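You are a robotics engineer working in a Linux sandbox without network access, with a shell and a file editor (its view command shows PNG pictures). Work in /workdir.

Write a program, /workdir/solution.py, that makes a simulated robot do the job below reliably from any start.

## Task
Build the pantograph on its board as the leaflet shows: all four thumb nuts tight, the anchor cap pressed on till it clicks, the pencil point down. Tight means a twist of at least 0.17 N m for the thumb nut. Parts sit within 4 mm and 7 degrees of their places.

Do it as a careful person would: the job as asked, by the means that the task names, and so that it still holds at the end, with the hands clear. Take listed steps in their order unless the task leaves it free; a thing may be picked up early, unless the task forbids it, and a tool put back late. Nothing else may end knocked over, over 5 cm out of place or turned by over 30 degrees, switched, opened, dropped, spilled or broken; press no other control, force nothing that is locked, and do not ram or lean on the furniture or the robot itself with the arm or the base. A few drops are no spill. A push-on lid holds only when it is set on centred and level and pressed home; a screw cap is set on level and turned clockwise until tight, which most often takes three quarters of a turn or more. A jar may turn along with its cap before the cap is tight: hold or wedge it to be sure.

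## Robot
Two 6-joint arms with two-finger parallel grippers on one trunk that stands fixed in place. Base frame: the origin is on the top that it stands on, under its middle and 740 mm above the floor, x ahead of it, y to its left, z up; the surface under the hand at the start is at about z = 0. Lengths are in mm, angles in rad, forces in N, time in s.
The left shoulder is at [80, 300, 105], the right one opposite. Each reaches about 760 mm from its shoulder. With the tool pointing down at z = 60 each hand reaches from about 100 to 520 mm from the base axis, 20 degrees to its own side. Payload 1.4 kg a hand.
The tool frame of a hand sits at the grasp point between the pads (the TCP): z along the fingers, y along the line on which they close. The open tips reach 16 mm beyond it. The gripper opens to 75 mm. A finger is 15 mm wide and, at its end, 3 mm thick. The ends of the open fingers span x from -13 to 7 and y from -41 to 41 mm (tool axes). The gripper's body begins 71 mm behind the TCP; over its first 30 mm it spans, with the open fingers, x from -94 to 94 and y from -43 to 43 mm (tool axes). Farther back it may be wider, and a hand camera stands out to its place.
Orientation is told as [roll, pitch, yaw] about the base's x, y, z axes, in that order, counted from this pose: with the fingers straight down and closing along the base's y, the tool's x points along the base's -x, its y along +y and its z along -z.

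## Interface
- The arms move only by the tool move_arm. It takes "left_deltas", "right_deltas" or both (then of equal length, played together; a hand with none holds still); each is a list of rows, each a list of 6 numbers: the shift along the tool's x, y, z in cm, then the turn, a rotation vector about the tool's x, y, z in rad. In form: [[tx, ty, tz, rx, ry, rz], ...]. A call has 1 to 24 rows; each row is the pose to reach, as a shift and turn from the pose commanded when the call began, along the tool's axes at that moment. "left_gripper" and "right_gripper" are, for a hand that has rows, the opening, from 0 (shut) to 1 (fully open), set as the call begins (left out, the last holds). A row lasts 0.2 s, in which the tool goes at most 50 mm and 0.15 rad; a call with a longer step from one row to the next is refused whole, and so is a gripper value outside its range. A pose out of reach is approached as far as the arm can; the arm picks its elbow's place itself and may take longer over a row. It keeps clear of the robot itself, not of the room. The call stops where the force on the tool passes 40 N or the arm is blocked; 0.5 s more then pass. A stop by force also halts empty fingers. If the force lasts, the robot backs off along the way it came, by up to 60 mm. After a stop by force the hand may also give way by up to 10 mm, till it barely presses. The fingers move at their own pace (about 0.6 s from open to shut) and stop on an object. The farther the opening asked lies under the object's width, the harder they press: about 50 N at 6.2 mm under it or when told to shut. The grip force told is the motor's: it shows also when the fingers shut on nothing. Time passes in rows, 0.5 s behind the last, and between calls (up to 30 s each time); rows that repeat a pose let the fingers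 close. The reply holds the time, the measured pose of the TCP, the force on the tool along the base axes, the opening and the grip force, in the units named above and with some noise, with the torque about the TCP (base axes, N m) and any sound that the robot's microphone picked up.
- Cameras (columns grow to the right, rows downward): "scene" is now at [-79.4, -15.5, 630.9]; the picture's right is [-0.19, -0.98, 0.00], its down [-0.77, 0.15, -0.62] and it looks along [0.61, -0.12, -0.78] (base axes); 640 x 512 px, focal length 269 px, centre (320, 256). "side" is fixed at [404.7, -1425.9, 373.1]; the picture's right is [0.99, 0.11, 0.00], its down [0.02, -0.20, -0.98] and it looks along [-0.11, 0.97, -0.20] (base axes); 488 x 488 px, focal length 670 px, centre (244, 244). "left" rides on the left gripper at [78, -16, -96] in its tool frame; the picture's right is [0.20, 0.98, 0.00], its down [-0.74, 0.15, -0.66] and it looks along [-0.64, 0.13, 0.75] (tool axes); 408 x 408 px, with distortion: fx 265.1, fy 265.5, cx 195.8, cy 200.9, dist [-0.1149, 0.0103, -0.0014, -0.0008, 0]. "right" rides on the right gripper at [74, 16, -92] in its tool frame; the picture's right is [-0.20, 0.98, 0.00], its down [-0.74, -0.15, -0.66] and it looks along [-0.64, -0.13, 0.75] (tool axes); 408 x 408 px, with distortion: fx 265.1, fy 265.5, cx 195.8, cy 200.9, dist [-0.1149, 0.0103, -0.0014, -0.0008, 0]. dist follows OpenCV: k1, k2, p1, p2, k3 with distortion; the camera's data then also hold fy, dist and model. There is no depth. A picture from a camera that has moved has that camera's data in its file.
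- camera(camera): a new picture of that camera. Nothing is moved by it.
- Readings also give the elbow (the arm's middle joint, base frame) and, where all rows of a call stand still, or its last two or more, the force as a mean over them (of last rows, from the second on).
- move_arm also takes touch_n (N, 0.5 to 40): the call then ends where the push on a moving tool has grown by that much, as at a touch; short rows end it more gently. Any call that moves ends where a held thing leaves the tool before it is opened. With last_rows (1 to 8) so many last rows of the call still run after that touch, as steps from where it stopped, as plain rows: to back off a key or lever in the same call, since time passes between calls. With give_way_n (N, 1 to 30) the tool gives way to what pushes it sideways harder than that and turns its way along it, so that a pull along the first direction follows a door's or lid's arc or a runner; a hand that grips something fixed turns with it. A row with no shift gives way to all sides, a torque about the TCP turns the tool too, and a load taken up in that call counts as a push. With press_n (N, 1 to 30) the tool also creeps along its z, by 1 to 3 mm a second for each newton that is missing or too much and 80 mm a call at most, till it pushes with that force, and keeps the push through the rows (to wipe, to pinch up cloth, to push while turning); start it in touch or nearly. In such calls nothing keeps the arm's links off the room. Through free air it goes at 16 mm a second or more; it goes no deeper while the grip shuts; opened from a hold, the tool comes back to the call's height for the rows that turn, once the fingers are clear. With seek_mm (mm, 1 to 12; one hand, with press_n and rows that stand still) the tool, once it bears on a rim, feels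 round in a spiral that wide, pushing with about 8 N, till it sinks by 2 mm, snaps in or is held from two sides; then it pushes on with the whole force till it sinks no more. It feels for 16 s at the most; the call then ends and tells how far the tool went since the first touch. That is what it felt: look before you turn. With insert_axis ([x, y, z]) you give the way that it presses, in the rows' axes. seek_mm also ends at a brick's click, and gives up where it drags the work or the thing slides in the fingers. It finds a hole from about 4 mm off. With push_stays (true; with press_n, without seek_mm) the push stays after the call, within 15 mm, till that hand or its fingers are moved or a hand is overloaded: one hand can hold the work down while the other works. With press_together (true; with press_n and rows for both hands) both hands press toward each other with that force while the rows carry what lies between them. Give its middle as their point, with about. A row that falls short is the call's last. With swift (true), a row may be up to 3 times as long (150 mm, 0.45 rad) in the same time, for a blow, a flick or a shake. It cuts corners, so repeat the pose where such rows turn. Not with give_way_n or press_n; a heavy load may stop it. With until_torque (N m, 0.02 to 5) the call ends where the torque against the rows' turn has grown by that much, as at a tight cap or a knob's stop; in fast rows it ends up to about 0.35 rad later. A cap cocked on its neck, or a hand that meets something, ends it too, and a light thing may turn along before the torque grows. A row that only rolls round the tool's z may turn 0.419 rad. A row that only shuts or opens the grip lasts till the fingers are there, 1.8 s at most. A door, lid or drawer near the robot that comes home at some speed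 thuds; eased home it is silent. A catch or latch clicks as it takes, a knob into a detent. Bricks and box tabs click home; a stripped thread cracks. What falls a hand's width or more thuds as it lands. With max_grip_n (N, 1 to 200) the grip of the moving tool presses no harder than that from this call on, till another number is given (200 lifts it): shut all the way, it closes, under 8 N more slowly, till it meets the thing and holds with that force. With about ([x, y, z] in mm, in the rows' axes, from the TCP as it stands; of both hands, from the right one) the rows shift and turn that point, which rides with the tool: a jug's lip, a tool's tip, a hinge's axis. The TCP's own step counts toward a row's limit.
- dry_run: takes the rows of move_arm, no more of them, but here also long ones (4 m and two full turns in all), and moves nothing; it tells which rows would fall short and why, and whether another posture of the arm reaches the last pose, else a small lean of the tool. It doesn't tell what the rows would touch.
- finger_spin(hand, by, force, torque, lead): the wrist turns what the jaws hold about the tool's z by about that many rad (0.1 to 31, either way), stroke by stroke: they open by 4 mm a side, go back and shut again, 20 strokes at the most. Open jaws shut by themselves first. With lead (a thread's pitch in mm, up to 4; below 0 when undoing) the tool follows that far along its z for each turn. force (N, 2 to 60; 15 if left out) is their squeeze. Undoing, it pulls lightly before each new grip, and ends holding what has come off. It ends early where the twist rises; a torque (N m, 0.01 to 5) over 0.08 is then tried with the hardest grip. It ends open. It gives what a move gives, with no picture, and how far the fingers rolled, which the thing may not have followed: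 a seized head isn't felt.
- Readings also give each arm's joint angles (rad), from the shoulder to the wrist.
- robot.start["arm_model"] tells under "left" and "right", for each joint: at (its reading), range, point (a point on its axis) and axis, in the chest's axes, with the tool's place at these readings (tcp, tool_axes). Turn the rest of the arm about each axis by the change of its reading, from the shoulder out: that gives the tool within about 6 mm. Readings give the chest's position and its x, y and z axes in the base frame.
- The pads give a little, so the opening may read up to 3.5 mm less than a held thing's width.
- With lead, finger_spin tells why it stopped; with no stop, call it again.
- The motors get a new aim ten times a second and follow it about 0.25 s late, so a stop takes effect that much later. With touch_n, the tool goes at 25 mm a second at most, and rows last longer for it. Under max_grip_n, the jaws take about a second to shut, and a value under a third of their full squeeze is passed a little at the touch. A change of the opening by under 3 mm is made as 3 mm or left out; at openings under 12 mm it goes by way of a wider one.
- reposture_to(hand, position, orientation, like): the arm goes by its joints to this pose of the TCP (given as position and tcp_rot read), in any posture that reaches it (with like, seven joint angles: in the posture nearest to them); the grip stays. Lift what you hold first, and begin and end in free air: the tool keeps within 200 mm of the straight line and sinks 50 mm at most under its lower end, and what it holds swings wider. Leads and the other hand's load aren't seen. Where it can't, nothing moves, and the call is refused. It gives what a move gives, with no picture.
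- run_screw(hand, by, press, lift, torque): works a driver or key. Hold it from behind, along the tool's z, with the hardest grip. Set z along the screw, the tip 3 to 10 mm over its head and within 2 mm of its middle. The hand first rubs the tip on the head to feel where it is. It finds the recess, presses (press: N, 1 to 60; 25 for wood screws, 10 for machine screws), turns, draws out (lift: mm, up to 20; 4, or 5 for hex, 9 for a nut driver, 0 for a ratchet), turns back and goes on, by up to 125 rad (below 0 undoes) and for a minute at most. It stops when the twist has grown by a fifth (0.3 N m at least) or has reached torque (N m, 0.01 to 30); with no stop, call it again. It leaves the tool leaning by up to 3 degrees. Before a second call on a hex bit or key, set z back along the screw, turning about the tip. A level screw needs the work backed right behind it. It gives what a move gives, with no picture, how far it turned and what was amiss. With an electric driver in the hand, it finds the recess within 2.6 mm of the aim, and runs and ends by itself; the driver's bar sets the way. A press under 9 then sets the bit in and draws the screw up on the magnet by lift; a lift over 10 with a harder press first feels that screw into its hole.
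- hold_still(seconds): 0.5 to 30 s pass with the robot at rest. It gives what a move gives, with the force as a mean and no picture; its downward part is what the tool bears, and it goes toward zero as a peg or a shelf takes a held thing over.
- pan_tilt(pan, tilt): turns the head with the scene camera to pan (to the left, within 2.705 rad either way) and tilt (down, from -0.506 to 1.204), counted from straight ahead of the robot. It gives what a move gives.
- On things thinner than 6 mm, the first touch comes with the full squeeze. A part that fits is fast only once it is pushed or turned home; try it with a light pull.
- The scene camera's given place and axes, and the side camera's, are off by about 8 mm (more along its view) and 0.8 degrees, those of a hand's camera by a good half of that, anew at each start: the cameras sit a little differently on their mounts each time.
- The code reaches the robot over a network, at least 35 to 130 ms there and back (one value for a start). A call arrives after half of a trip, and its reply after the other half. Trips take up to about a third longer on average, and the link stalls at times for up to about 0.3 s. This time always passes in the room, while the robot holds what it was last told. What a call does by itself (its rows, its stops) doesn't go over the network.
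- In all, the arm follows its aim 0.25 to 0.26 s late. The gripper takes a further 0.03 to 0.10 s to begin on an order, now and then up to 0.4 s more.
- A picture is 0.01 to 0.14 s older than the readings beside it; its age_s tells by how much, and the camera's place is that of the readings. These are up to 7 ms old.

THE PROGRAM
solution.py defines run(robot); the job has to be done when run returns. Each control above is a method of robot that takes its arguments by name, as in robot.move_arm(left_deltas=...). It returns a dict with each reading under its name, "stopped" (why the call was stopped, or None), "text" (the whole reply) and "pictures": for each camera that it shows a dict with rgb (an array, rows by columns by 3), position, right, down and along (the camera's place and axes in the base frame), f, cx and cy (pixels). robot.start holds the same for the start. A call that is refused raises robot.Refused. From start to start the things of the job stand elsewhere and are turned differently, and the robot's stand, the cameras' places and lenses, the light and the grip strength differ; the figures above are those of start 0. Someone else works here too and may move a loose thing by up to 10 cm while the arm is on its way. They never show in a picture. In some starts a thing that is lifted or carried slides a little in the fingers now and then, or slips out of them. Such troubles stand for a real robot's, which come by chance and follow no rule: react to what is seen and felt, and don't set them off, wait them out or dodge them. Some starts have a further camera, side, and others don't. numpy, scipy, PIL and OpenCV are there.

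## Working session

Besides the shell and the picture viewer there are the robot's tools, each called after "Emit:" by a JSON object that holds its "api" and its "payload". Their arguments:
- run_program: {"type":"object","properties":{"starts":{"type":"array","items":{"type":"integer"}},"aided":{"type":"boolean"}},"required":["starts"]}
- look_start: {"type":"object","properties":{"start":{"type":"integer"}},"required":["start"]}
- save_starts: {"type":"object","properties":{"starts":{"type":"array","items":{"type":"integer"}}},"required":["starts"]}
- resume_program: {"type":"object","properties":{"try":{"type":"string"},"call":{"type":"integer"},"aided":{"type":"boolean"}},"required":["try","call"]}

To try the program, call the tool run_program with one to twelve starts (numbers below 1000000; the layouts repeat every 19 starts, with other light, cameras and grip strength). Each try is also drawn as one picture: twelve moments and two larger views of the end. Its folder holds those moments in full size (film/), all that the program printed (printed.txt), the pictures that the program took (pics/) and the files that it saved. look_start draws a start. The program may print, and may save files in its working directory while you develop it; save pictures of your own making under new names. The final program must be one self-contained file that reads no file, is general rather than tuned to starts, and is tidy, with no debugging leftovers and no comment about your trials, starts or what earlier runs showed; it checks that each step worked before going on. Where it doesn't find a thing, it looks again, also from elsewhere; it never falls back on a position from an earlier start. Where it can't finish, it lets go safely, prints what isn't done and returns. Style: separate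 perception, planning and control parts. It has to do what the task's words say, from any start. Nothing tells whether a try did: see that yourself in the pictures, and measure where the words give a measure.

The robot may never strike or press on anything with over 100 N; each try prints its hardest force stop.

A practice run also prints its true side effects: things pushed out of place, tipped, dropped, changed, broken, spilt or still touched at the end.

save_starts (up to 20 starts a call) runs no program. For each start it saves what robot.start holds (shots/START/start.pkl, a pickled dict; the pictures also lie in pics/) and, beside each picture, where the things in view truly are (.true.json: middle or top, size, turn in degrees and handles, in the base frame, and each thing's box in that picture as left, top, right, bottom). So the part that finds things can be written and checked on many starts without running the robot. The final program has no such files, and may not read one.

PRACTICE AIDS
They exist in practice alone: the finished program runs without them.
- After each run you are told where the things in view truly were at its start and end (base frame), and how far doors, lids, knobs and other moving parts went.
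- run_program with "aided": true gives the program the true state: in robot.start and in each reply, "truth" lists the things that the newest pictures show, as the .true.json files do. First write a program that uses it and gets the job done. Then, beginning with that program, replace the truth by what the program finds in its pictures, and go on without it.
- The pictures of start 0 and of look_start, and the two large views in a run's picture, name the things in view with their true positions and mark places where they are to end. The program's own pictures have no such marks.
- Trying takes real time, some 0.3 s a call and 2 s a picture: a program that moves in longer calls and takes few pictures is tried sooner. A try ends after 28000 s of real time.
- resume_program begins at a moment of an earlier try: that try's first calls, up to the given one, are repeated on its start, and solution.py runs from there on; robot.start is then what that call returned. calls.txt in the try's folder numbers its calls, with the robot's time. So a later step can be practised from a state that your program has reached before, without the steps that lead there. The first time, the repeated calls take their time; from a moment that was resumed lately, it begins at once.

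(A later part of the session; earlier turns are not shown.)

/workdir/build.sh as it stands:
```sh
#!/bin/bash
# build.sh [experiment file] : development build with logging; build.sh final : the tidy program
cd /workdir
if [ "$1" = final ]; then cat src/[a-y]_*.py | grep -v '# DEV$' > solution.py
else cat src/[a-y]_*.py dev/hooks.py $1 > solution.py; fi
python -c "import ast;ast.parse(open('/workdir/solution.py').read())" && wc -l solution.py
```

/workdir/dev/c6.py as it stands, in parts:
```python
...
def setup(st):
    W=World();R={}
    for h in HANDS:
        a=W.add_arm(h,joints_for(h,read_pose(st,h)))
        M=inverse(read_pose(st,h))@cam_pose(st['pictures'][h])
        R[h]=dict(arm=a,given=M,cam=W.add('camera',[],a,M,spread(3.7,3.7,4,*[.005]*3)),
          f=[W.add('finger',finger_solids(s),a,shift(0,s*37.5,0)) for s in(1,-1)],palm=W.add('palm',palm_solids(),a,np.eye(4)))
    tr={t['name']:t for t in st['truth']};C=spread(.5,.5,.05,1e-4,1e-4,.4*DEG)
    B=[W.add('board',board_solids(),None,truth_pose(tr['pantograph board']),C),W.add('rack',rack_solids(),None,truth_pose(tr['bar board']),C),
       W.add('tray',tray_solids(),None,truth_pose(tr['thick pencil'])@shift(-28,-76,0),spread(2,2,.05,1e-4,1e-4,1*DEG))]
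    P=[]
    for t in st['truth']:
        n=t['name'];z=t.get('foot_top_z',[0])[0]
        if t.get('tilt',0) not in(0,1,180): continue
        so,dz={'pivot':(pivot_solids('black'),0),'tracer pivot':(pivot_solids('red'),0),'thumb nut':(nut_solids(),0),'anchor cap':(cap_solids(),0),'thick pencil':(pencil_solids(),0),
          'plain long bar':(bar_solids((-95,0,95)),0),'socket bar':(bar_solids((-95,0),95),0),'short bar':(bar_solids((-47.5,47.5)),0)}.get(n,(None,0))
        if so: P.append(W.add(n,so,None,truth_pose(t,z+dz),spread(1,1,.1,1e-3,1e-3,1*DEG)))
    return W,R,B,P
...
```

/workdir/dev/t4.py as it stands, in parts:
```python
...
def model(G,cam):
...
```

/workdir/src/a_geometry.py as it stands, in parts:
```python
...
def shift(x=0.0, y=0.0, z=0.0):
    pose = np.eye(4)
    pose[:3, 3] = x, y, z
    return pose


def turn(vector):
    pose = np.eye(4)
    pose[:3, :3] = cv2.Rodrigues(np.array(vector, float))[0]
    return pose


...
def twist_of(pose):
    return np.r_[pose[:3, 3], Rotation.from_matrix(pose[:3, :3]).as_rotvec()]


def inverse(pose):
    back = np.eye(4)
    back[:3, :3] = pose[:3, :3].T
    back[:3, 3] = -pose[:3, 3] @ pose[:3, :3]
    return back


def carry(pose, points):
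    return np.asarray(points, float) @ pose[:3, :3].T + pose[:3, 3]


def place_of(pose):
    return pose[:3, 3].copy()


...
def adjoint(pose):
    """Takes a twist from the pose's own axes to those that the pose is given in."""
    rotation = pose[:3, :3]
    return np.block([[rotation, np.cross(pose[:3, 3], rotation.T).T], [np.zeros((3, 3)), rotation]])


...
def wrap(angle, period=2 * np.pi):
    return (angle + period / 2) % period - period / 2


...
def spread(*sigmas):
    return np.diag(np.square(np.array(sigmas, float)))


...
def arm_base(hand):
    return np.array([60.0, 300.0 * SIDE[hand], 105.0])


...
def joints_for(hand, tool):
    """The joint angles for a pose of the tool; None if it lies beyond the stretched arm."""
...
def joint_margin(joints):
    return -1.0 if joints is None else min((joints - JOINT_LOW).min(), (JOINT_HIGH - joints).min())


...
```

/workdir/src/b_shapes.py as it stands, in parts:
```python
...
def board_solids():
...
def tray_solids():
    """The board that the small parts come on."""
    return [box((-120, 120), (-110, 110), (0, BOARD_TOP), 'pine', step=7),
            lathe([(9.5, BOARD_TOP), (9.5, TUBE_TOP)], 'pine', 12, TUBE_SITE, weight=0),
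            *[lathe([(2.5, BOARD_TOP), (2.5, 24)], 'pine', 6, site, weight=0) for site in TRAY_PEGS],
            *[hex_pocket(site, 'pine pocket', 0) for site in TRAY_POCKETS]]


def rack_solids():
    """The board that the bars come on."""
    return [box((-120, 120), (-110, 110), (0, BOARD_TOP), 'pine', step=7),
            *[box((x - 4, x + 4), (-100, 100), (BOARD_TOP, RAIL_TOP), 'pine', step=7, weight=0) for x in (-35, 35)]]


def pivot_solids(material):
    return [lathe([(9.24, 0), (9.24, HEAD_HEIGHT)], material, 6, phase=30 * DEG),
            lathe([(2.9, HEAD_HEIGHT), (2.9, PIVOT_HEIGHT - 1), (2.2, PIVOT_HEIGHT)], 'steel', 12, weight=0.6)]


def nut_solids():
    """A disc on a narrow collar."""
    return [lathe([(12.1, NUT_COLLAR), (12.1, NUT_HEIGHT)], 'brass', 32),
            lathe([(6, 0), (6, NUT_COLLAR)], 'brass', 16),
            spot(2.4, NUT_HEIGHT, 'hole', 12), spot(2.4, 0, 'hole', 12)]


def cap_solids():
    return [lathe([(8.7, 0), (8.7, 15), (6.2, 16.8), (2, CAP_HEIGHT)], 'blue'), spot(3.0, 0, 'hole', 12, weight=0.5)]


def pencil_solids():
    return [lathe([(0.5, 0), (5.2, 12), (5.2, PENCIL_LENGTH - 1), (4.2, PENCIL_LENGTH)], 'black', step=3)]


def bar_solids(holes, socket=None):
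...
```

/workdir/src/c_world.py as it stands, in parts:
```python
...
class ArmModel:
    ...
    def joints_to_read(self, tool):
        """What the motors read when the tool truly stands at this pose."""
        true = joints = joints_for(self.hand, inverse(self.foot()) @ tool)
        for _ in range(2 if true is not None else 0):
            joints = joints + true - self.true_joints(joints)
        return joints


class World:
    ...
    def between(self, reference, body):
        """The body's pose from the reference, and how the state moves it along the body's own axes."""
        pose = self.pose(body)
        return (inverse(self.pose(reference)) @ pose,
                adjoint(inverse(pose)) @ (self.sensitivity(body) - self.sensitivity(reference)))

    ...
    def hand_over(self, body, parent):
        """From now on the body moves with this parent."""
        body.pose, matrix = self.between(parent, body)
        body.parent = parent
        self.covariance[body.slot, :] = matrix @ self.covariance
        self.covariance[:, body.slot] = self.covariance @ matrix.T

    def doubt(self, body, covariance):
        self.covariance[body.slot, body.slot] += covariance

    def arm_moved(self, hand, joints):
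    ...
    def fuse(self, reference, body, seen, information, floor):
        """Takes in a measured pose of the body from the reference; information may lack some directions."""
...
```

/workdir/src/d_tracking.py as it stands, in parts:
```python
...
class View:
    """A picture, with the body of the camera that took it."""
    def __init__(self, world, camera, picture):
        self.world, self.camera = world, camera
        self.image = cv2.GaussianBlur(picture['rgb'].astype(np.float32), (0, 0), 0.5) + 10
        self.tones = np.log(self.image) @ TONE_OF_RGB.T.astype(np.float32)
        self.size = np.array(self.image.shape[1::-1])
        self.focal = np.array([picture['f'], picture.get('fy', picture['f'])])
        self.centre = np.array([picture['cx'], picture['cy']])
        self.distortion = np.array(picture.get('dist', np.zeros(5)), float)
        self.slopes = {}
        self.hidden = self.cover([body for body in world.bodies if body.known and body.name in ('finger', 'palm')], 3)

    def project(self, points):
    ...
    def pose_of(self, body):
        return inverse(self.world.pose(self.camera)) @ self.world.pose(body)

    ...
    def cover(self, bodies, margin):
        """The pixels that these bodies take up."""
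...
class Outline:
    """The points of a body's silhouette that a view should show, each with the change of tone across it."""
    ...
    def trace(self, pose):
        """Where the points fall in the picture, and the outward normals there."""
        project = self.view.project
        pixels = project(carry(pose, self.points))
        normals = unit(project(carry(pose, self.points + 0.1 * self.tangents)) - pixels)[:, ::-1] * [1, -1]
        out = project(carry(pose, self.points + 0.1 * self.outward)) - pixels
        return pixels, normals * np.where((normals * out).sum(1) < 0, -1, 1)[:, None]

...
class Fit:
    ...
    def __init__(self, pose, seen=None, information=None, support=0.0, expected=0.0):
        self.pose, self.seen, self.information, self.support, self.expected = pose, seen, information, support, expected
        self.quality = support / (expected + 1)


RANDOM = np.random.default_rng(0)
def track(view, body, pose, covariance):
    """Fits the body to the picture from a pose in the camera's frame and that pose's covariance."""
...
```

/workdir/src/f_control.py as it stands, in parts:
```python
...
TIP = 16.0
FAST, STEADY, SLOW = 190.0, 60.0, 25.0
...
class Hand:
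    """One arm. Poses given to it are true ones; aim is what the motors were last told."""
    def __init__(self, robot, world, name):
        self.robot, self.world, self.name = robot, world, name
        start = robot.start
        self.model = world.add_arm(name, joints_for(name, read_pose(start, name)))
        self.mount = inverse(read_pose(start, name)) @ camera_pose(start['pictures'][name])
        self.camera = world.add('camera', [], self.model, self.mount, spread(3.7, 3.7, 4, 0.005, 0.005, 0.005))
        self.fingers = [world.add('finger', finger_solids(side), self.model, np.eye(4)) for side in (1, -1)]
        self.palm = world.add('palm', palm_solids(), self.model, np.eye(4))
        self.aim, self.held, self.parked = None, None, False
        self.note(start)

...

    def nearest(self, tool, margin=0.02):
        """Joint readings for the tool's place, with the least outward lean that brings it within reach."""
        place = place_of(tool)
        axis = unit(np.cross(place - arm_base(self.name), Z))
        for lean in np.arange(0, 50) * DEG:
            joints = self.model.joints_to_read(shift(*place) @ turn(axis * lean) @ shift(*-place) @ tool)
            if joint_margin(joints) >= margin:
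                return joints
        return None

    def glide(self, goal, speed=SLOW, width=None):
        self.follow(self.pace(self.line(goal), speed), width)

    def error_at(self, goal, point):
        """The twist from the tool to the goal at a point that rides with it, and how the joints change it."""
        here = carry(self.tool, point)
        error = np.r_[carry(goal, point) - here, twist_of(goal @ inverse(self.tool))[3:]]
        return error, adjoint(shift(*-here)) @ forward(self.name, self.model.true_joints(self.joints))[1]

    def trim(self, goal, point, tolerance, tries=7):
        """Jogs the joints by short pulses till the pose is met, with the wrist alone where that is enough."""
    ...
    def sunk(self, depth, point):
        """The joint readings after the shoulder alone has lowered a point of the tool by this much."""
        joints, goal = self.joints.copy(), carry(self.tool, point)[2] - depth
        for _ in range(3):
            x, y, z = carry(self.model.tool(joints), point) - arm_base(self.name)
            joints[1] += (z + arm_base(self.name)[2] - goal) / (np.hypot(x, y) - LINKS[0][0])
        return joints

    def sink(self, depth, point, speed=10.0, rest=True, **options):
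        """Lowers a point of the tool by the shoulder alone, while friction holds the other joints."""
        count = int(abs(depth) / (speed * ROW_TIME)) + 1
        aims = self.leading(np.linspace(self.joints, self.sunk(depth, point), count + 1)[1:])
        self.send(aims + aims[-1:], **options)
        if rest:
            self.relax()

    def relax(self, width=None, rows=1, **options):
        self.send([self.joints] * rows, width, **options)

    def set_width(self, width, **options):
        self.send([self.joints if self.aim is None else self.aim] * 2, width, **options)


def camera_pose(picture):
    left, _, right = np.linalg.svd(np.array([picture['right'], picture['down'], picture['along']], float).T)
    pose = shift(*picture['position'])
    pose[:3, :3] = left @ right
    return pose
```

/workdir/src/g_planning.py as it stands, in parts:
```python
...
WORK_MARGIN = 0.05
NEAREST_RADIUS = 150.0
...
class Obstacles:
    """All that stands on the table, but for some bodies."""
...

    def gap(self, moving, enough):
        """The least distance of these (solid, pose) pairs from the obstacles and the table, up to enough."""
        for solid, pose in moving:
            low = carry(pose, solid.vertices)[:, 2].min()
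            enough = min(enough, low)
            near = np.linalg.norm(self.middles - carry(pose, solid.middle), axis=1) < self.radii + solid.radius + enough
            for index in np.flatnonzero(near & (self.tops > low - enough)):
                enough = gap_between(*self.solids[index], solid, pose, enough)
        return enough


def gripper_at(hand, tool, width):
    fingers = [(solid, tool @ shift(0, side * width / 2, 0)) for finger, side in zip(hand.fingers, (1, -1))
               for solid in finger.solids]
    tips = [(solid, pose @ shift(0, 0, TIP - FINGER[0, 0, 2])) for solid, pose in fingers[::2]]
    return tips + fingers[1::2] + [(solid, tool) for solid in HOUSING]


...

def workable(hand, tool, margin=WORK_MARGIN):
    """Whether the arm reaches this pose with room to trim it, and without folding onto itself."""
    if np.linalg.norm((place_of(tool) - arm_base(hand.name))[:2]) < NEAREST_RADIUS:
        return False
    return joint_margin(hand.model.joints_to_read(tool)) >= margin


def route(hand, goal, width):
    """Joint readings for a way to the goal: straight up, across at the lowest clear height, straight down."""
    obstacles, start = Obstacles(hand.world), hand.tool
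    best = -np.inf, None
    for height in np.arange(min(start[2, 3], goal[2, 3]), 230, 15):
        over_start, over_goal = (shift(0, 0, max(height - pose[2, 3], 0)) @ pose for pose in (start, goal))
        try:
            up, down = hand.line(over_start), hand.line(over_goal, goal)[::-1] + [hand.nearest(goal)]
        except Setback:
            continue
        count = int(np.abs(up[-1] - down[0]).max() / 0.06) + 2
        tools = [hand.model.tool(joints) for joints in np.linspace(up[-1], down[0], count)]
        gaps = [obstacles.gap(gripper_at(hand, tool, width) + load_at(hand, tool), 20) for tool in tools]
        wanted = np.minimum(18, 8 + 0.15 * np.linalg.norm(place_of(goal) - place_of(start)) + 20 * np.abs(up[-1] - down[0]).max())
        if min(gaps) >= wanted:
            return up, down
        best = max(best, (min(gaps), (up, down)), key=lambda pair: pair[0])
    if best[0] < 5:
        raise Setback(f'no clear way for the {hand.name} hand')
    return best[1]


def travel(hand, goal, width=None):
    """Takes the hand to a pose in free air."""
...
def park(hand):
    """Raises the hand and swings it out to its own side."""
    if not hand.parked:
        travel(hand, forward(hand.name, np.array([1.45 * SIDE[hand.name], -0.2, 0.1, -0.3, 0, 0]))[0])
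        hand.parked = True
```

```bash
cd /workdir && cat > src/e_bench.py <<'E'


# ======================================================================================================
# Perception: keeping track of the things on the table
# ======================================================================================================

class Kind:
    """What parts of one sort have in common. turns is how many equal ways they can stand (0: round);
    holds are the points that they can be gripped at, with how far the tips may reach past each."""

    def __init__(self, solids, turns, width, holds):
        self.solids, self.turns, self.width, self.holds = solids, turns, width, holds


def bar_holds(*places):
    return [((x, 0, BAR_THICKNESS / 2), depth) for depth in (6.0, 2.5) for x in places]


KINDS = {
    'pivot': Kind(pivot_solids('black'), 6, 6, [((0, 0, HEAD_HEIGHT + 10), 8.0)]),
    'tracer pivot': Kind(pivot_solids('red'), 6, 6, [((0, 0, HEAD_HEIGHT + 10), 8.0)]),
    'plain long bar': Kind(bar_solids((-95, 0, 95)), 2, BAR_WIDTH, bar_holds(0, -18, 18, -55, 55, -72, 72)),
    'socket bar': Kind(bar_solids((-95, 0), 95), 1, BAR_WIDTH, bar_holds(55, -55, 70, -70)),
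    'short bar': Kind(bar_solids((-47.5, 47.5)), 2, BAR_WIDTH, bar_holds(0, -15, 15)),
    'thumb nut': Kind(nut_solids(), 0, 2 * NUT_RADIUS, [((0, 0, 9.5), 6.5)]),
    'anchor cap': Kind(cap_solids(), 0, 2 * CAP_RADIUS, [((0, 0, 10), 6.5)]),
    'thick pencil': Kind(pencil_solids(), 0, 2 * PENCIL_RADIUS, [((0, 0, 70), 10.0)]),
}


def sliding(pose, distance, angle, lift=0.02, tilt=1e-4):
    """The covariance, in a body's own axes, of its moving about on a level top."""
    axes = np.kron(np.eye(2), pose[:3, :3].T)
    return axes @ spread(distance, distance, lift, tilt, tilt, angle) @ axes.T


class Bench:
    """The robot's two hands and all that it knows of the table."""

    def __init__(self, robot):
        self.robot, self.world = robot, World()
        self.hands = [Hand(robot, self.world, name) for name in HANDS]
        self.board = self.world.add('pantograph board', board_solids())
        self.rack = self.world.add('bar board', rack_solids())
        self.tray = self.world.add('pivot board', tray_solids())
        self.boards = [self.board, self.rack, self.tray]
        self.parts = []

    def add_part(self, name, parent, pose, covariance):
        self.parts.append(self.world.add(name, KINDS[name].solids, parent, pose, covariance))
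        return self.parts[-1]

    def pose(self, body):
        return self.world.pose(body)

    def site(self, name, height):
        return self.pose(self.board) @ shift(*SITES[name], height)

    def unsettle(self, body, distance, angle):
        self.world.doubt(body, sliding(self.pose(body), distance, angle))

    def view_from(self, hand):
        picture = self.robot.camera(camera=hand.name)['pictures'][hand.name]
        self.world.arm_moved(hand.name, joints_for(hand.name, camera_pose(picture) @ inverse(hand.mount)))
        return View(self.world, hand.camera, picture)

    def measure(self, view, body, extra=np.zeros((6, 6))):
        """Fits a body to the view and, if the fit is good, takes it into the estimate. extra is more doubt to try."""
        pose, matrix = self.world.between(view.camera, body)
        fit = track(view, body, pose, matrix @ self.world.covariance @ matrix.T + extra)
        if fit.good:
            self.world.doubt(body, extra)
            floor = spread(*[0.05] * 3, *[2e-4] * 3) if body in self.boards else spread(*[0.15] * 3, *[0.005] * 3)
            self.world.fuse(view.camera, body, fit.seen, fit.information, floor)
        log_fit(view, body, pose, fit)  # DEV
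        return fit

    def look(self, hand, *parts):
        """Takes a picture with the hand's camera and measures the boards and these parts; gives the fits."""
        view = self.view_from(hand)
        if hand.held is None and hand.width > 12 and hand.finger_looks < 6:
            hand.finger_looks += 1
            for finger in hand.fingers:
                self.measure(view, finger)
            view.mask_fingers()
        fits = {}
        for board in sorted(self.boards, key=lambda body: np.linalg.norm(place_of(view.pose_of(body)))):
            if np.linalg.norm(place_of(view.pose_of(board))) < 420:
                fits[board] = self.measure(view, board)
                if fits[board].expected > 25 and fits[board].quality < 0.7:
                    fits[board] = self.measure(view, board, sliding(self.pose(board), 6, 0.04))
        for part in parts:
            fits[part] = self.measure(view, part)
        log_look(self, hand, view, fits)  # DEV
        return fits
E
python - <<'E'
import re
p='/workdir/src/d_tracking.py';s=open(p).read()
s=s.replace("""        self.hidden = self.cover([body for body in world.bodies if body.known and body.name in ('finger', 'palm')], 3)
""","""        self.mask_fingers()

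    def mask_fingers(self):
        self.hidden = self.cover([body for body in self.world.bodies if body.name in ('finger', 'palm')], 3)
""")
s=s.replace("""        self.quality = support / (expected + 1)
""","""        self.quality = support / (expected + 1)
        self.good = support > 8 and self.quality > 0.55
""")
open(p,'w').write(s)
p='/workdir/src/f_control.py';s=open(p).read()
s=s.replace("self.aim, self.held, self.parked = None, None, False","self.aim, self.held, self.parked, self.finger_looks = None, None, False, 0")
open(p,'w').write(s)
E
cat >> src/g_planning.py <<'E'


# ======================================================================================================
# Planning: which hand takes a part, and how
# ======================================================================================================

STEEPEST = 46 * DEG
PLAY_TO_GRIP = 14.0


class Grip:
    """A way to hold a part: the tool's pose in the part's axes."""

    def __init__(self, hold, azimuth, lean, cost):
        self.at, depth = hold
        depth = (depth - 7 * abs(np.sin(lean))) / np.cos(lean) if abs(lean) < STEEPEST else 4.0
        self.lean, self.cost = lean, cost
        self.pose = shift(*self.at) @ turn(Z * azimuth) @ turn(Y * lean) @ DOWN @ shift(0, 0, depth - TIP)


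def grips_of(kind):
    if kind.width == BAR_WIDTH:
        azimuths = (0, 180) if kind.turns == 1 else (0,)
    else:
        azimuths = (0, 15, 30, 45) if kind.turns else (0,)
    grips = [Grip(hold, azimuth * DEG, lean * DEG, 0.3 * rank + abs(lean) / 10)
             for rank, hold in enumerate(kind.holds) for azimuth in azimuths for lean in (0, 10, -10, 20, -20, 30, -30)]
    return sorted(grips, key=lambda grip: grip.cost)


def equals_of(kind):
    """The turns about its own axis that leave a part as it was."""
    count = kind.turns or 24
    return [turn(Z * 2 * np.pi * k / count) for k in range(count)]


def strain(hand, tool):
    """How awkward a pose is for the arm; infinite if it is out of the question."""
    if -tool[2, 2] < np.cos(STEEPEST) or np.linalg.norm((place_of(tool) - arm_base(hand.name))[:2]) < NEAREST_RADIUS:
        return np.inf
    joints = joints_for(hand.name, tool)
    if joint_margin(joints) < -0.03:
        return np.inf
    joints = hand.model.joints_to_read(tool)
    if joint_margin(joints) < WORK_MARGIN or hand.nearest(tool @ shift(0, 0, -30), most=12) is None:
        return np.inf
    return 0.1 / min(joint_margin(joints), 0.3) + 0.15 * joints[5] ** 2 + max(joints[1] - 0.9, 0) * 3


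def best_stance(hand, obstacles, kind, pose, grip):
    """Among the part's equal poses, the one that suits the grip best: its cost, and that pose."""
    stances = [(strain(hand, pose @ equal @ grip.pose), pose @ equal) for equal in equals_of(kind)]
    best = np.inf, None
    for cost, stance in sorted(stances, key=lambda pair: pair[0]):
        if cost < best[0]:
            tool = stance @ grip.pose
            gap = obstacles.gap(gripper_at(hand, tool, kind.width + PLAY_TO_GRIP), 8, floor=False)
            low = min(carry(placed, solid.vertices)[:, 2].min() for solid, placed in gripper_at(hand, tool, kind.width))
            cost += (8 - gap) * 0.15 if gap > 1.0 and low > 1.0 else np.inf
            best = min(best, (cost, stance), key=lambda pair: pair[0])
    return best


class Transfer:
    """A hand takes a part, seen in the pose source, with a grip and sets it down in the pose target."""

    def __init__(self, cost=np.inf, hand=None, grip=None, source=None, target=None):
        self.cost, self.hand, self.grip, self.source, self.target = cost, hand, grip, source, target


def best_transfer(bench, part, source, target):
    kind, obstacles, best = KINDS[part.name], Obstacles(bench.world, [part]), Transfer()
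    for grip in grips_of(kind):
        for hand in bench.hands:
            if grip.cost < best.cost:
                taking, taken = best_stance(hand, obstacles, kind, source, grip)
                if grip.cost + taking < best.cost:
                    setting, left = best_stance(hand, obstacles, kind, target, grip)
                    if grip.cost + taking + setting < best.cost:
                        best = Transfer(grip.cost + taking + setting, hand, grip, taken, left)
    return best
E
python - <<'E'
p='/workdir/src/g_planning.py';s=open(p).read()
s=s.replace('''    def gap(self, moving, enough):
        """The least distance of these (solid, pose) pairs from the obstacles and the table, up to enough."""
        for solid, pose in moving:
            low = carry(pose, solid.vertices)[:, 2].min()
            enough = min(enough, low)
''','''    def gap(self, moving, enough, floor=True):
        """The least distance of these (solid, pose) pairs from the obstacles and the table, up to enough."""
        for solid, pose in moving:
            low = carry(pose, solid.vertices)[:, 2].min()
            enough = min(enough, low) if floor else enough
''')
a=s.index('def workable(');b=s.index('def route(')
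s=s[:a]+s[b:]
open(p,'w').write(s)
p='/workdir/src/f_control.py';s=open(p).read()
s=s.replace("def nearest(self, tool, margin=0.02):","def nearest(self, tool, margin=0.02, most=50):").replace("for lean in np.arange(0, 50) * DEG:","for lean in np.arange(0, most) * DEG:")
open(p,'w').write(s)
E
cat > dev/hooks.py <<'E'


# ---------------------------------------------------------------- development hooks
import pickle, sys, time, os
np.set_printoptions(precision=2, suppress=True, linewidth=200)
DEV = dict(t=0.0, n=0, fits=[], calls=0, moves=[], draw=True, t0=time.process_time())
def say(*a):
    print('%6.1f c%d' % (DEV['t'], DEV['calls']), *a, flush=True)
class Counting:
    def __init__(s, robot): s.r = robot; s.start = robot.start; s.Refused = robot.Refused
    def __getattr__(s, name):
        f = getattr(s.r, name)
        def call(**k):
            o = f(**k); DEV['calls'] += 1
            if 't' in o: DEV['t'] = o['t']
            if 'truth' in o: DEV['truth'] = o['truth']
            DEV['last'] = o
            return o
        return call
def log_move(hand, before, chunk):
    DEV['moves'].append((DEV['t'], hand.name, before[0], before[1], np.array(chunk), hand.joints.copy(), hand.width))
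    if hand.reply['stopped']: say('STOPPED', hand.reply['text'][-300:])
def log_fit(view, body, pose, fit):
    DEV['fits'].append((body, pose, fit))
def overlay(view, items, scale=2):
    im = (255 * (((view.image - 10) / 255).clip(0, 1)) ** .8).astype(np.uint8)[..., ::-1]
    im = cv2.resize(im, None, fx=scale, fy=scale, interpolation=cv2.INTER_CUBIC)
    for body, pose in items:
        o = Outline(view, body, pose)
        if len(o.points) < 1: continue
        seen, found, off, n = o.measure(pose, 2); px = o.trace(pose)[0]
        for p, s, f, d in zip(px, seen, found, off):
            if s: cv2.circle(im, tuple((((p + .5) * scale - .5) * 8).round().astype(int).tolist()), 6, (0, 255, 0) if f and abs(d) < .9 else (0, 0, 255), -1, shift=3)
    return im[::-1, ::-1].copy() if im.shape[0] == im.shape[1] else im
def log_look(bench, hand, view, fits):
    DEV['n'] += 1
    txt = []
    for body, pose, fit in DEV['fits']:
        if fit.expected > 3:
            d = twist_of(inverse(pose) @ fit.pose)
            txt.append('%s%s %.0f q%.2f d%.1f/%.0f' % ('' if fit.good else '!', body.name.replace('pantograph ', '').replace(' ', '_'), fit.expected, fit.quality, np.linalg.norm(d[:3]), 1000 * np.linalg.norm(d[3:])))
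    DEV['fits'] = []
    say('  look %d %s:' % (DEV['calls'], hand.name[0] if hand else 's'), '; '.join(txt))
    if DEV['draw']:
        cv2.imwrite('o%04d.jpg' % DEV['calls'], overlay(view, [(b, view.pose_of(b)) for b in fits]), [cv2.IMWRITE_JPEG_QUALITY, 88])
def from_truth(bench, truth):
    tr = {t['name']: t for t in truth}
    def tp(t, z=0): return shift(t['centre'][0], t['centre'][1], z) @ turn(Z * t['yaw'] * DEG)
    W = bench.world; C = spread(.5, .5, .05, 1e-4, 1e-4, .4 * DEG)
    W.put(bench.board, None, tp(tr['pantograph board']), C); W.put(bench.rack, None, tp(tr['bar board']), C)
    W.put(bench.tray, None, tp(tr['thick pencil']) @ shift(-28, -76, 0), spread(2, 2, .05, 1e-4, 1e-4, 1 * DEG))
    for t in truth:
        if t['name'] in KINDS and t['tilt'] < 3:
            z = t['foot_top_z'][0]; parent = None if z < 2 else bench.rack if 'bar' in t['name'] else bench.tray
            bench.add_part(t['name'], parent, inverse(W.pose(parent)) @ tp(t, z), spread(2, 2, .3, 1e-3, 1e-3, 2 * DEG if KINDS[t['name']].turns else 0))
def true_offsets(name, site):
    tr = DEV.get('truth', []); b = [t for t in tr if t['name'] == 'pantograph board']
    if not b: return None
    B = shift(*b[0]['centre'][:2], 0) @ turn(Z * b[0]['yaw'] * DEG); p = carry(B, [*SITES[site], 0])
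    c = [t for t in tr if t['name'] == name]
    if not c: return None
    t = min(c, key=lambda t: np.linalg.norm(np.array(t['centre'][:2]) - p[:2]))
    return 'true off %s z %s tilt %s yaw %s board %s %s' % ((np.array(t['centre'][:2]) - p[:2]).round(1), t['foot_top_z'], t['tilt'], t['yaw'] - b[0]['yaw'], b[0]['centre'][:2], b[0]['yaw'])
class _P(pickle.Pickler):
    def persistent_id(s, o):
        if isinstance(o, Counting): return ('robot',)
        if isinstance(o, type) and globals().get(o.__name__) is o and o.__module__ == __name__: return ('class', o.__name__)
class _U(pickle.Unpickler):
    def persistent_load(s, p): return s.robot if p[0] == 'robot' else globals()[p[1]]
def checkpoint(state):
    with open('state%d.pkl' % DEV['calls'], 'wb') as f: _P(f).dump((state, DEV['calls'], DEV['t']))
    pickle.dump(DEV['moves'], open('moves.pkl', 'wb'))
    say('CHECKPOINT', DEV['calls'], 'cpu %.0f' % (time.process_time() - DEV['t0']))
def restore(robot, path):
    u = _U(open(path, 'rb')); u.robot = robot; state, DEV['calls'], DEV['t'] = u.load(); return state
E
cat > src/h_skills.py <<'E'


# ======================================================================================================
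# Control: taking parts and setting them down
# ======================================================================================================

LOOSE = (1.0, 1.0, 1.0, 0.02, 0.02, 0.025)
TIGHT = (0.3, 0.3, 0.8, 0.015, 0.015, 0.015)


def make_way(bench, hand):
    for other in bench.hands:
        if other is not hand:
            park(other)


def take(bench, part, transfer):
    hand, kind, world = transfer.hand, KINDS[part.name], bench.world
    grip = inverse(bench.pose(part)) @ transfer.source @ transfer.grip.pose
    make_way(bench, hand)
    travel(hand, bench.pose(part) @ grip @ shift(0, 0, -55), kind.width + PLAY_TO_GRIP)
    bench.look(hand, part)
    for back in (22, 0):
        hand.glide(bench.pose(part) @ grip @ shift(0, 0, -back), STEADY if back else SLOW)
        say('glide error', hand.error_at(bench.pose(part) @ grip @ shift(0, 0, -back), Z * 10)[0] * [1, 1, 1, 1e3, 1e3, 1e3])  # DEV
        bench.look(hand, part)
        hand.trim(bench.pose(part) @ grip @ shift(0, 0, -back), Z * 10, LOOSE)
    bench.look(hand, part)
    before = hand.joints.copy()  # DEV
    hand.set_width(0)
    hand.set_width(0)
    say('gripped', hand.width, hand.squeeze, (hand.joints - before) * 1e3)  # DEV
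    world.hand_over(part, hand.model)
    hand.held = part
    say('in hand', twist_of(part.pose @ grip) * [1, 1, 1, 1e3, 1e3, 1e3])  # DEV
    world.doubt(part, spread(0.8, 0.8, 0.2, 0.02, 0.02, 0.04 if kind.turns else 0))
    bench.look(hand, part)
    say('in hand', twist_of(part.pose @ grip) * [1, 1, 1, 1e3, 1e3, 1e3])  # DEV
    hand.glide(shift(0, 0, 20) @ hand.tool, SLOW)
    world.doubt(part, spread(0.3, 0.3, 0.2, 0.02, 0.02, 0.01 if kind.turns else 0))
    bench.look(hand, part)
    say('in hand', twist_of(part.pose @ grip) * [1, 1, 1, 1e3, 1e3, 1e3])  # DEV


def facing(part, pose, target):
    """The target, turned about its axis to the one of the part's equal poses that is nearest to this pose."""
    relative = inverse(target) @ pose
    yaw = np.arctan2(relative[1, 0] - relative[0, 1], relative[0, 0] + relative[1, 1])
    turns = KINDS[part.name].turns
    return target @ turn(Z * (yaw - wrap(yaw, 2 * np.pi / turns) if turns else yaw))


def hover(bench, hand, support, target, height, tolerance, sink=0.0, rounds=4):
    """Brings the held part to a height over a pose on a support, allowing for the drift of a later sink."""
    part = hand.held
    for _ in range(rounds):
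        fits = bench.look(hand, part)
        goal = shift(0, 0, height) @ facing(part, bench.pose(part), bench.pose(support) @ target) @ inverse(part.pose)
        point = place_of(part.pose)
        drift = carry(hand.model.tool(hand.sunk(sink, point)), point) - carry(hand.tool, point)
        goal = shift(-drift[0], -drift[1], 0) @ goal
        error = hand.error_at(goal, point)[0]
        say('hover error', error * [1, 1, 1, 1e3, 1e3, 1e3])  # DEV
        if np.all(np.abs(error) < np.array(tolerance) * 1.3):
            return True
        hand.trim(goal, point, tolerance)
    return False


def let_go(bench, hand, support, back=30):
    part = hand.held
    hand.relax(KINDS[part.name].width + PLAY_TO_GRIP, rows=2)
    bench.world.hand_over(part, support)
    hand.held = None
    hand.glide(hand.tool @ shift(0, 0, -back), STEADY)
E
cat > exp/e1.py <<'E'
def run(robot):
    robot = Counting(robot); bench = Bench(robot); from_truth(bench, robot.start['truth'])
    try:
        for h in bench.hands: bench.look(h)
        todo = [p for p in bench.parts if p.name == 'pivot']
        for site in ('left', 'top', 'right', 'tracer'):
            part = todo.pop() if site != 'tracer' else [p for p in bench.parts if p.name == 'tracer pivot'][0]
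            seat = shift(*SITES[site], BOARD_TOP - POCKET_DEPTH)
            t0 = time.process_time(); tr = best_transfer(bench, part, bench.pose(part), bench.pose(bench.board) @ seat)
            say('plan', site, tr.cost, tr.hand and (tr.hand.name, tr.grip.lean), time.process_time() - t0)
            if not tr.hand: continue
            hand = tr.hand; seat = inverse(bench.pose(bench.board)) @ tr.target
            take(bench, part, tr)
            goal = lambda h: shift(0, 0, h) @ bench.pose(bench.board) @ seat @ inverse(part.pose)
            travel(hand, goal(30)); bench.look(hand, part)
            hand.glide(goal(11))
            ok = hover(bench, hand, bench.board, seat, 8, TIGHT, sink=3)
            hand.sink(10, place_of(part.pose))
            rel = lambda: twist_of(inverse(facing(part, bench.pose(part), bench.pose(bench.board) @ seat)) @ bench.pose(part)) * [1, 1, 1, 1e3, 1e3, 1e3]
            say('after sink', ok, rel(), true_offsets(part.name, site))
            let_go(bench, hand, bench.board)
            bench.unsettle(bench.board, 1, .005); bench.world.doubt(part, spread(1, 1, 1, .02, .02, .03))
            bench.look(hand, part)
            say('released', rel(), true_offsets(part.name, site))
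            checkpoint(bench)
    finally:
        pickle.dump(DEV['moves'], open('moves.pkl', 'wb'))
E
./build.sh exp/e1.py
```

```text
1330 solution.py
```

Emit:
{"api": "run_program", "payload": {"starts": [0], "aided": true}}

```text
start 0: the program crashed; ended at 28 s after 23 calls; force stops 0; side effects: pg pivot2 is still touched; picture: runs/012_start0/film.png
truly, at the start (base frame, mm): pantograph board middle [283.0, -66.0, 23.0], turned -91.0 degrees; pivot middle [316.0, -304.0, 34.0], turned -92.0 degrees; pivot middle [241.0, -516.0, 21.0], turned 125.0 degrees; pivot middle [430.0, -395.0, 21.0], turned 118.0 degrees; tracer pivot middle [310.0, -472.0, 34.0], turned -92.0 degrees; plain long bar middle [411.0, 268.0, 30.0], turned -93.0 degrees; socket bar middle [355.0, 271.0, 37.0], turned -93.0 degrees; short bar middle [299.0, 273.0, 30.0], turned -93.0 degrees; short bar middle [243.0, 276.0, 30.0], turned -93.0 degrees; thick pencil middle [383.0, -419.0, 44.0], turned -92.0 degrees; thumb nut middle [216.0, -283.0, 25.0], turned -111.0 degrees; thumb nut middle [436.0, -316.0, 7.0], turned 166.0 degrees; thumb nut middle [363.0, -542.0, 7.0], turned 155.0 degrees; thumb nut middle [391.0, -468.0, 25.0], turned -6.0 degrees; anchor cap middle [280.0, -427.0, 27.0], turned -166.0 degrees; bar board middle [327.0, 272.0, 13.0], turned -93.0 degrees
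truly, at the end (base frame, mm): pantograph board middle [283.0, -66.0, 23.0], turned -91.0 degrees; pivot middle [316.0, -304.0, 34.0], turned -92.0 degrees; pivot middle [241.0, -516.0, 21.0], turned 125.0 degrees; pivot middle [431.0, -396.0, 38.0], turned 119.0 degrees; tracer pivot middle [310.0, -472.0, 34.0], turned -92.0 degrees; plain long bar middle [411.0, 268.0, 30.0], turned -93.0 degrees; socket bar middle [355.0, 271.0, 37.0], turned -93.0 degrees; short bar middle [299.0, 273.0, 30.0], turned -93.0 degrees; short bar middle [243.0, 276.0, 30.0], turned -93.0 degrees; thick pencil middle [383.0, -419.0, 44.0], turned -92.0 degrees; thumb nut middle [216.0, -283.0, 25.0], turned -111.0 degrees; thumb nut middle [436.0, -316.0, 7.0], turned 166.0 degrees; thumb nut middle [363.0, -542.0, 7.0], turned 155.0 degrees; thumb nut middle [391.0, -468.0, 25.0], turned -6.0 degrees; anchor cap middle [280.0, -427.0, 27.0], turned -166.0 degrees; pivot board middle [308.0, -388.0, 20.0], turned -92.0 degrees
   0.0 c1   look 1 l: finger 61 q0.98 d2.3/7; finger 61 q0.98 d3.6/4; bar_board 51 q0.98 d8.0/36
   0.0 c2   look 2 r: finger 60 q0.95 d11.8/12; finger 66 q0.99 d9.2/8
   0.0 c2 plan left 1.0539127448006367 ('right', 0.0) 0.10330538299999992
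  11.2 c7   look 7 r: finger 59 q0.98 d0.1/4; finger 62 q0.98 d0.2/1; pivot_board 50 q0.96 d6.8/45; pivot 35 q0.77 d1.8/7
  13.9 c8 glide error [  1.15  -3.64   6.39  -4.17 -17.95 -11.9 ]
  13.9 c9   look 9 r: finger 57 q0.98 d0.1/3; finger 62 q0.98 d0.1/1; pivot_board 34 q0.97 d0.7/2; pivot 33 q0.83 d0.1/4
  22.2 c15 glide error [-0.6   0.56 -2.63  0.6   7.33  2.58]
  22.2 c16   look 16 r: finger 55 q0.91 d0.1/2; finger 62 q0.98 d0.1/1; pivot_board 29 q0.97 d1.0/3; pivot 23 q0.82 d0.5/6
  23.6 c18   look 18 r: finger 54 q0.93 d0.1/2; finger 62 q0.94 d0.1/0; pivot_board 30 q0.97 d0.2/3; pivot 18 q0.86 d0.3/3
  26.0 c20 gripped 4.8 50.1 [ 0.41 -0.95  2.09 -2.19 -1.84 -0.7 ]
  26.0 c20 in hand [-0.65  0.15 -0.09 10.96 -1.76 -2.48]
  26.0 c21   look 21 r: pivot_board 30 q0.97 d0.1/1; pivot 12 q0.92 d0.3/22
  26.0 c21 in hand [ -0.22  -0.08  -0.12   8.28  -5.71 -17.  ]
  28.4 c23   look 23 r: pivot_board 34 q0.94 d0.8/3; pivot 28 q0.97 d0.5/14
  28.4 c23 in hand [ -0.5   -0.37   0.05   0.35 -12.34  -9.79]
Traceback (most recent call last):
  File "solution.py", line 1318, in run
    travel(hand, goal(30)); bench.look(hand, part)
    ~~~~~~^^^^^^^^^^^^^^^^
  File "solution.py", line 1059, in travel
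    up, down = route(hand, goal, max(hand.width, width or 0))
               ~~~~~^^^^^^^^^^^^^^^^^^^^^^^^^^^^^^^^^^^^^^^^^
  File "solution.py", line 1053, in route
    raise Setback(f'no clear way for the {hand.name} hand')
<run_path>.Setback: no clear way for the right hand
```

```bash
cd /workdir && ls runs/012_start0 && python tmp/sheet.py tmp/s.png 3 0.6 0 runs/012_start0/o00{07,09,16,18,21,23}.jpg; cat tmp/sheet.py
```

```text
calls.txt
film
film.png
moves.pkl
o0001.jpg
o0002.jpg
o0007.jpg
o0009.jpg
o0016.jpg
o0018.jpg
o0021.jpg
o0023.jpg
pics
printed.txt
solution.py
import sys, cv2, numpy as np, os
# usage: sheet.py out cols scale rot files...
out,cols,scale,rot=sys.argv[1],int(sys.argv[2]),float(sys.argv[3]),int(sys.argv[4])
ims=[]
for f in sys.argv[5:]:
    im=cv2.imread(f)
    if rot and im.shape[0]==408: im=im[::-1,::-1].copy()
    im=cv2.resize(im,None,fx=scale,fy=scale,interpolation=cv2.INTER_CUBIC if scale>1 else cv2.INTER_AREA)
    cv2.putText(im,os.path.basename(f)[:-4],(4,14),0,0.45,(0,0,255),1)
    ims.append(im)
H=max(i.shape[0] for i in ims);W=max(i.shape[1] for i in ims)
rows=(len(ims)+cols-1)//cols
S=np.zeros((rows*H,cols*W,3),np.uint8)
for k,i in enumerate(ims): S[k//cols*H:k//cols*H+i.shape[0],k%cols*W:k%cols*W+i.shape[1]]=i
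cv2.imwrite(out,S)
```

View /workdir/tmp/s.png

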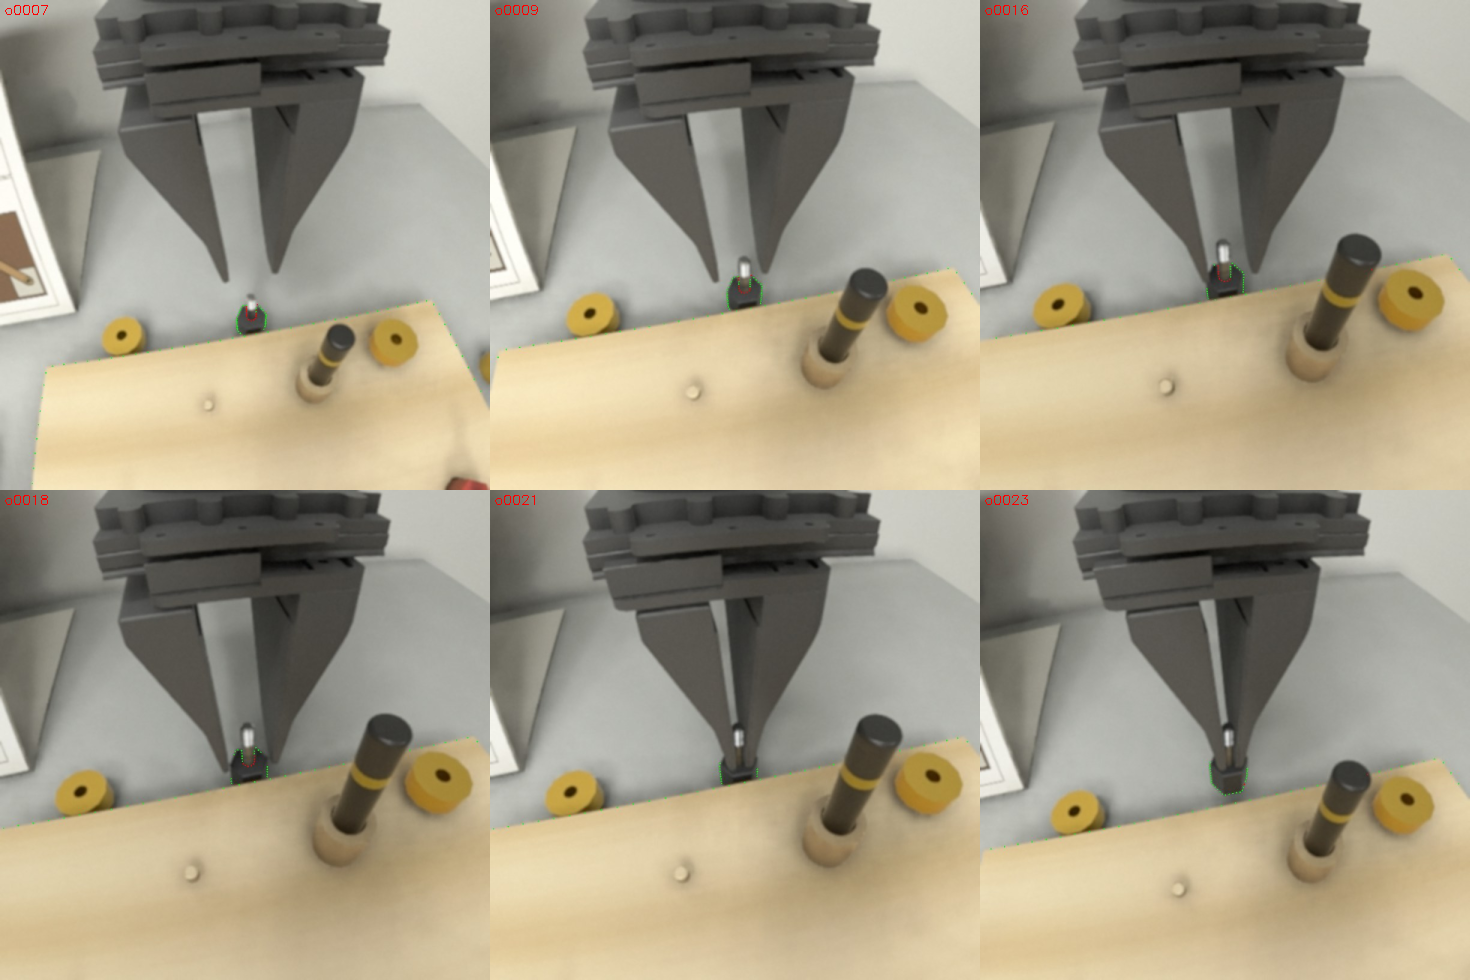

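```bash
cd /workdir && python - <<'E'
p='/workdir/src/c_world.py';s=open(p).read()
s=s.replace('''    def doubt(self, body, covariance):''','''    def restate(self, body, change):
        """Takes other axes for a body that looks the same in them."""
        matrix = adjoint(inverse(change))
        body.pose = body.pose @ change
        self.covariance[body.slot, :] = matrix @ self.covariance[body.slot, :]
        self.covariance[:, body.slot] = self.covariance[:, body.slot] @ matrix.T

    def doubt(self, body, covariance):''')
open(p,'w').write(s)
p='/workdir/src/h_skills.py';s=open(p).read()
s=s.replace('''    grip = inverse(bench.pose(part)) @ transfer.source @ transfer.grip.pose
''','''    grip = transfer.grip.pose
    world.restate(part, inverse(bench.pose(part)) @ transfer.source)
''')
open(p,'w').write(s)
p='/workdir/exp/e1.py';s=open(p).read()
s=s.replace("        pickle.dump(DEV['moves'], open('moves.pkl', 'wb'))","        checkpoint(bench)")
open(p,'w').write(s)
E
./build.sh exp/e1.py; python tmp/crop.py 2>&1 | head -3; cat tmp/crop.py | head -20
```

```text
1338 solution.py
Traceback (most recent call last):
  File "/workdir/tmp/crop.py", line 3, in <module>
    out,scale=sys.argv[1],float(sys.argv[2]);ims=[]
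import sys, cv2, numpy as np
# crop.py out scale  file:x:y:w:h ...   (coordinates in the 180-degree turned picture for hand cameras)
out,scale=sys.argv[1],float(sys.argv[2]);ims=[]
for a in sys.argv[3:]:
    f,x,y,w,h=a.split(':');x,y,w,h=map(int,(x,y,w,h))
    im=cv2.imread(f)
    if im.shape[0]==408: im=im[::-1,::-1]
    ims.append(cv2.resize(im[y:y+h,x:x+w],None,fx=scale,fy=scale,interpolation=cv2.INTER_NEAREST if scale>5 else cv2.INTER_CUBIC))
H=max(i.shape[0] for i in ims)
cv2.imwrite(out,np.hstack([np.pad(i,((0,H-i.shape[0]),(0,4),(0,0))) for i in ims]))
```

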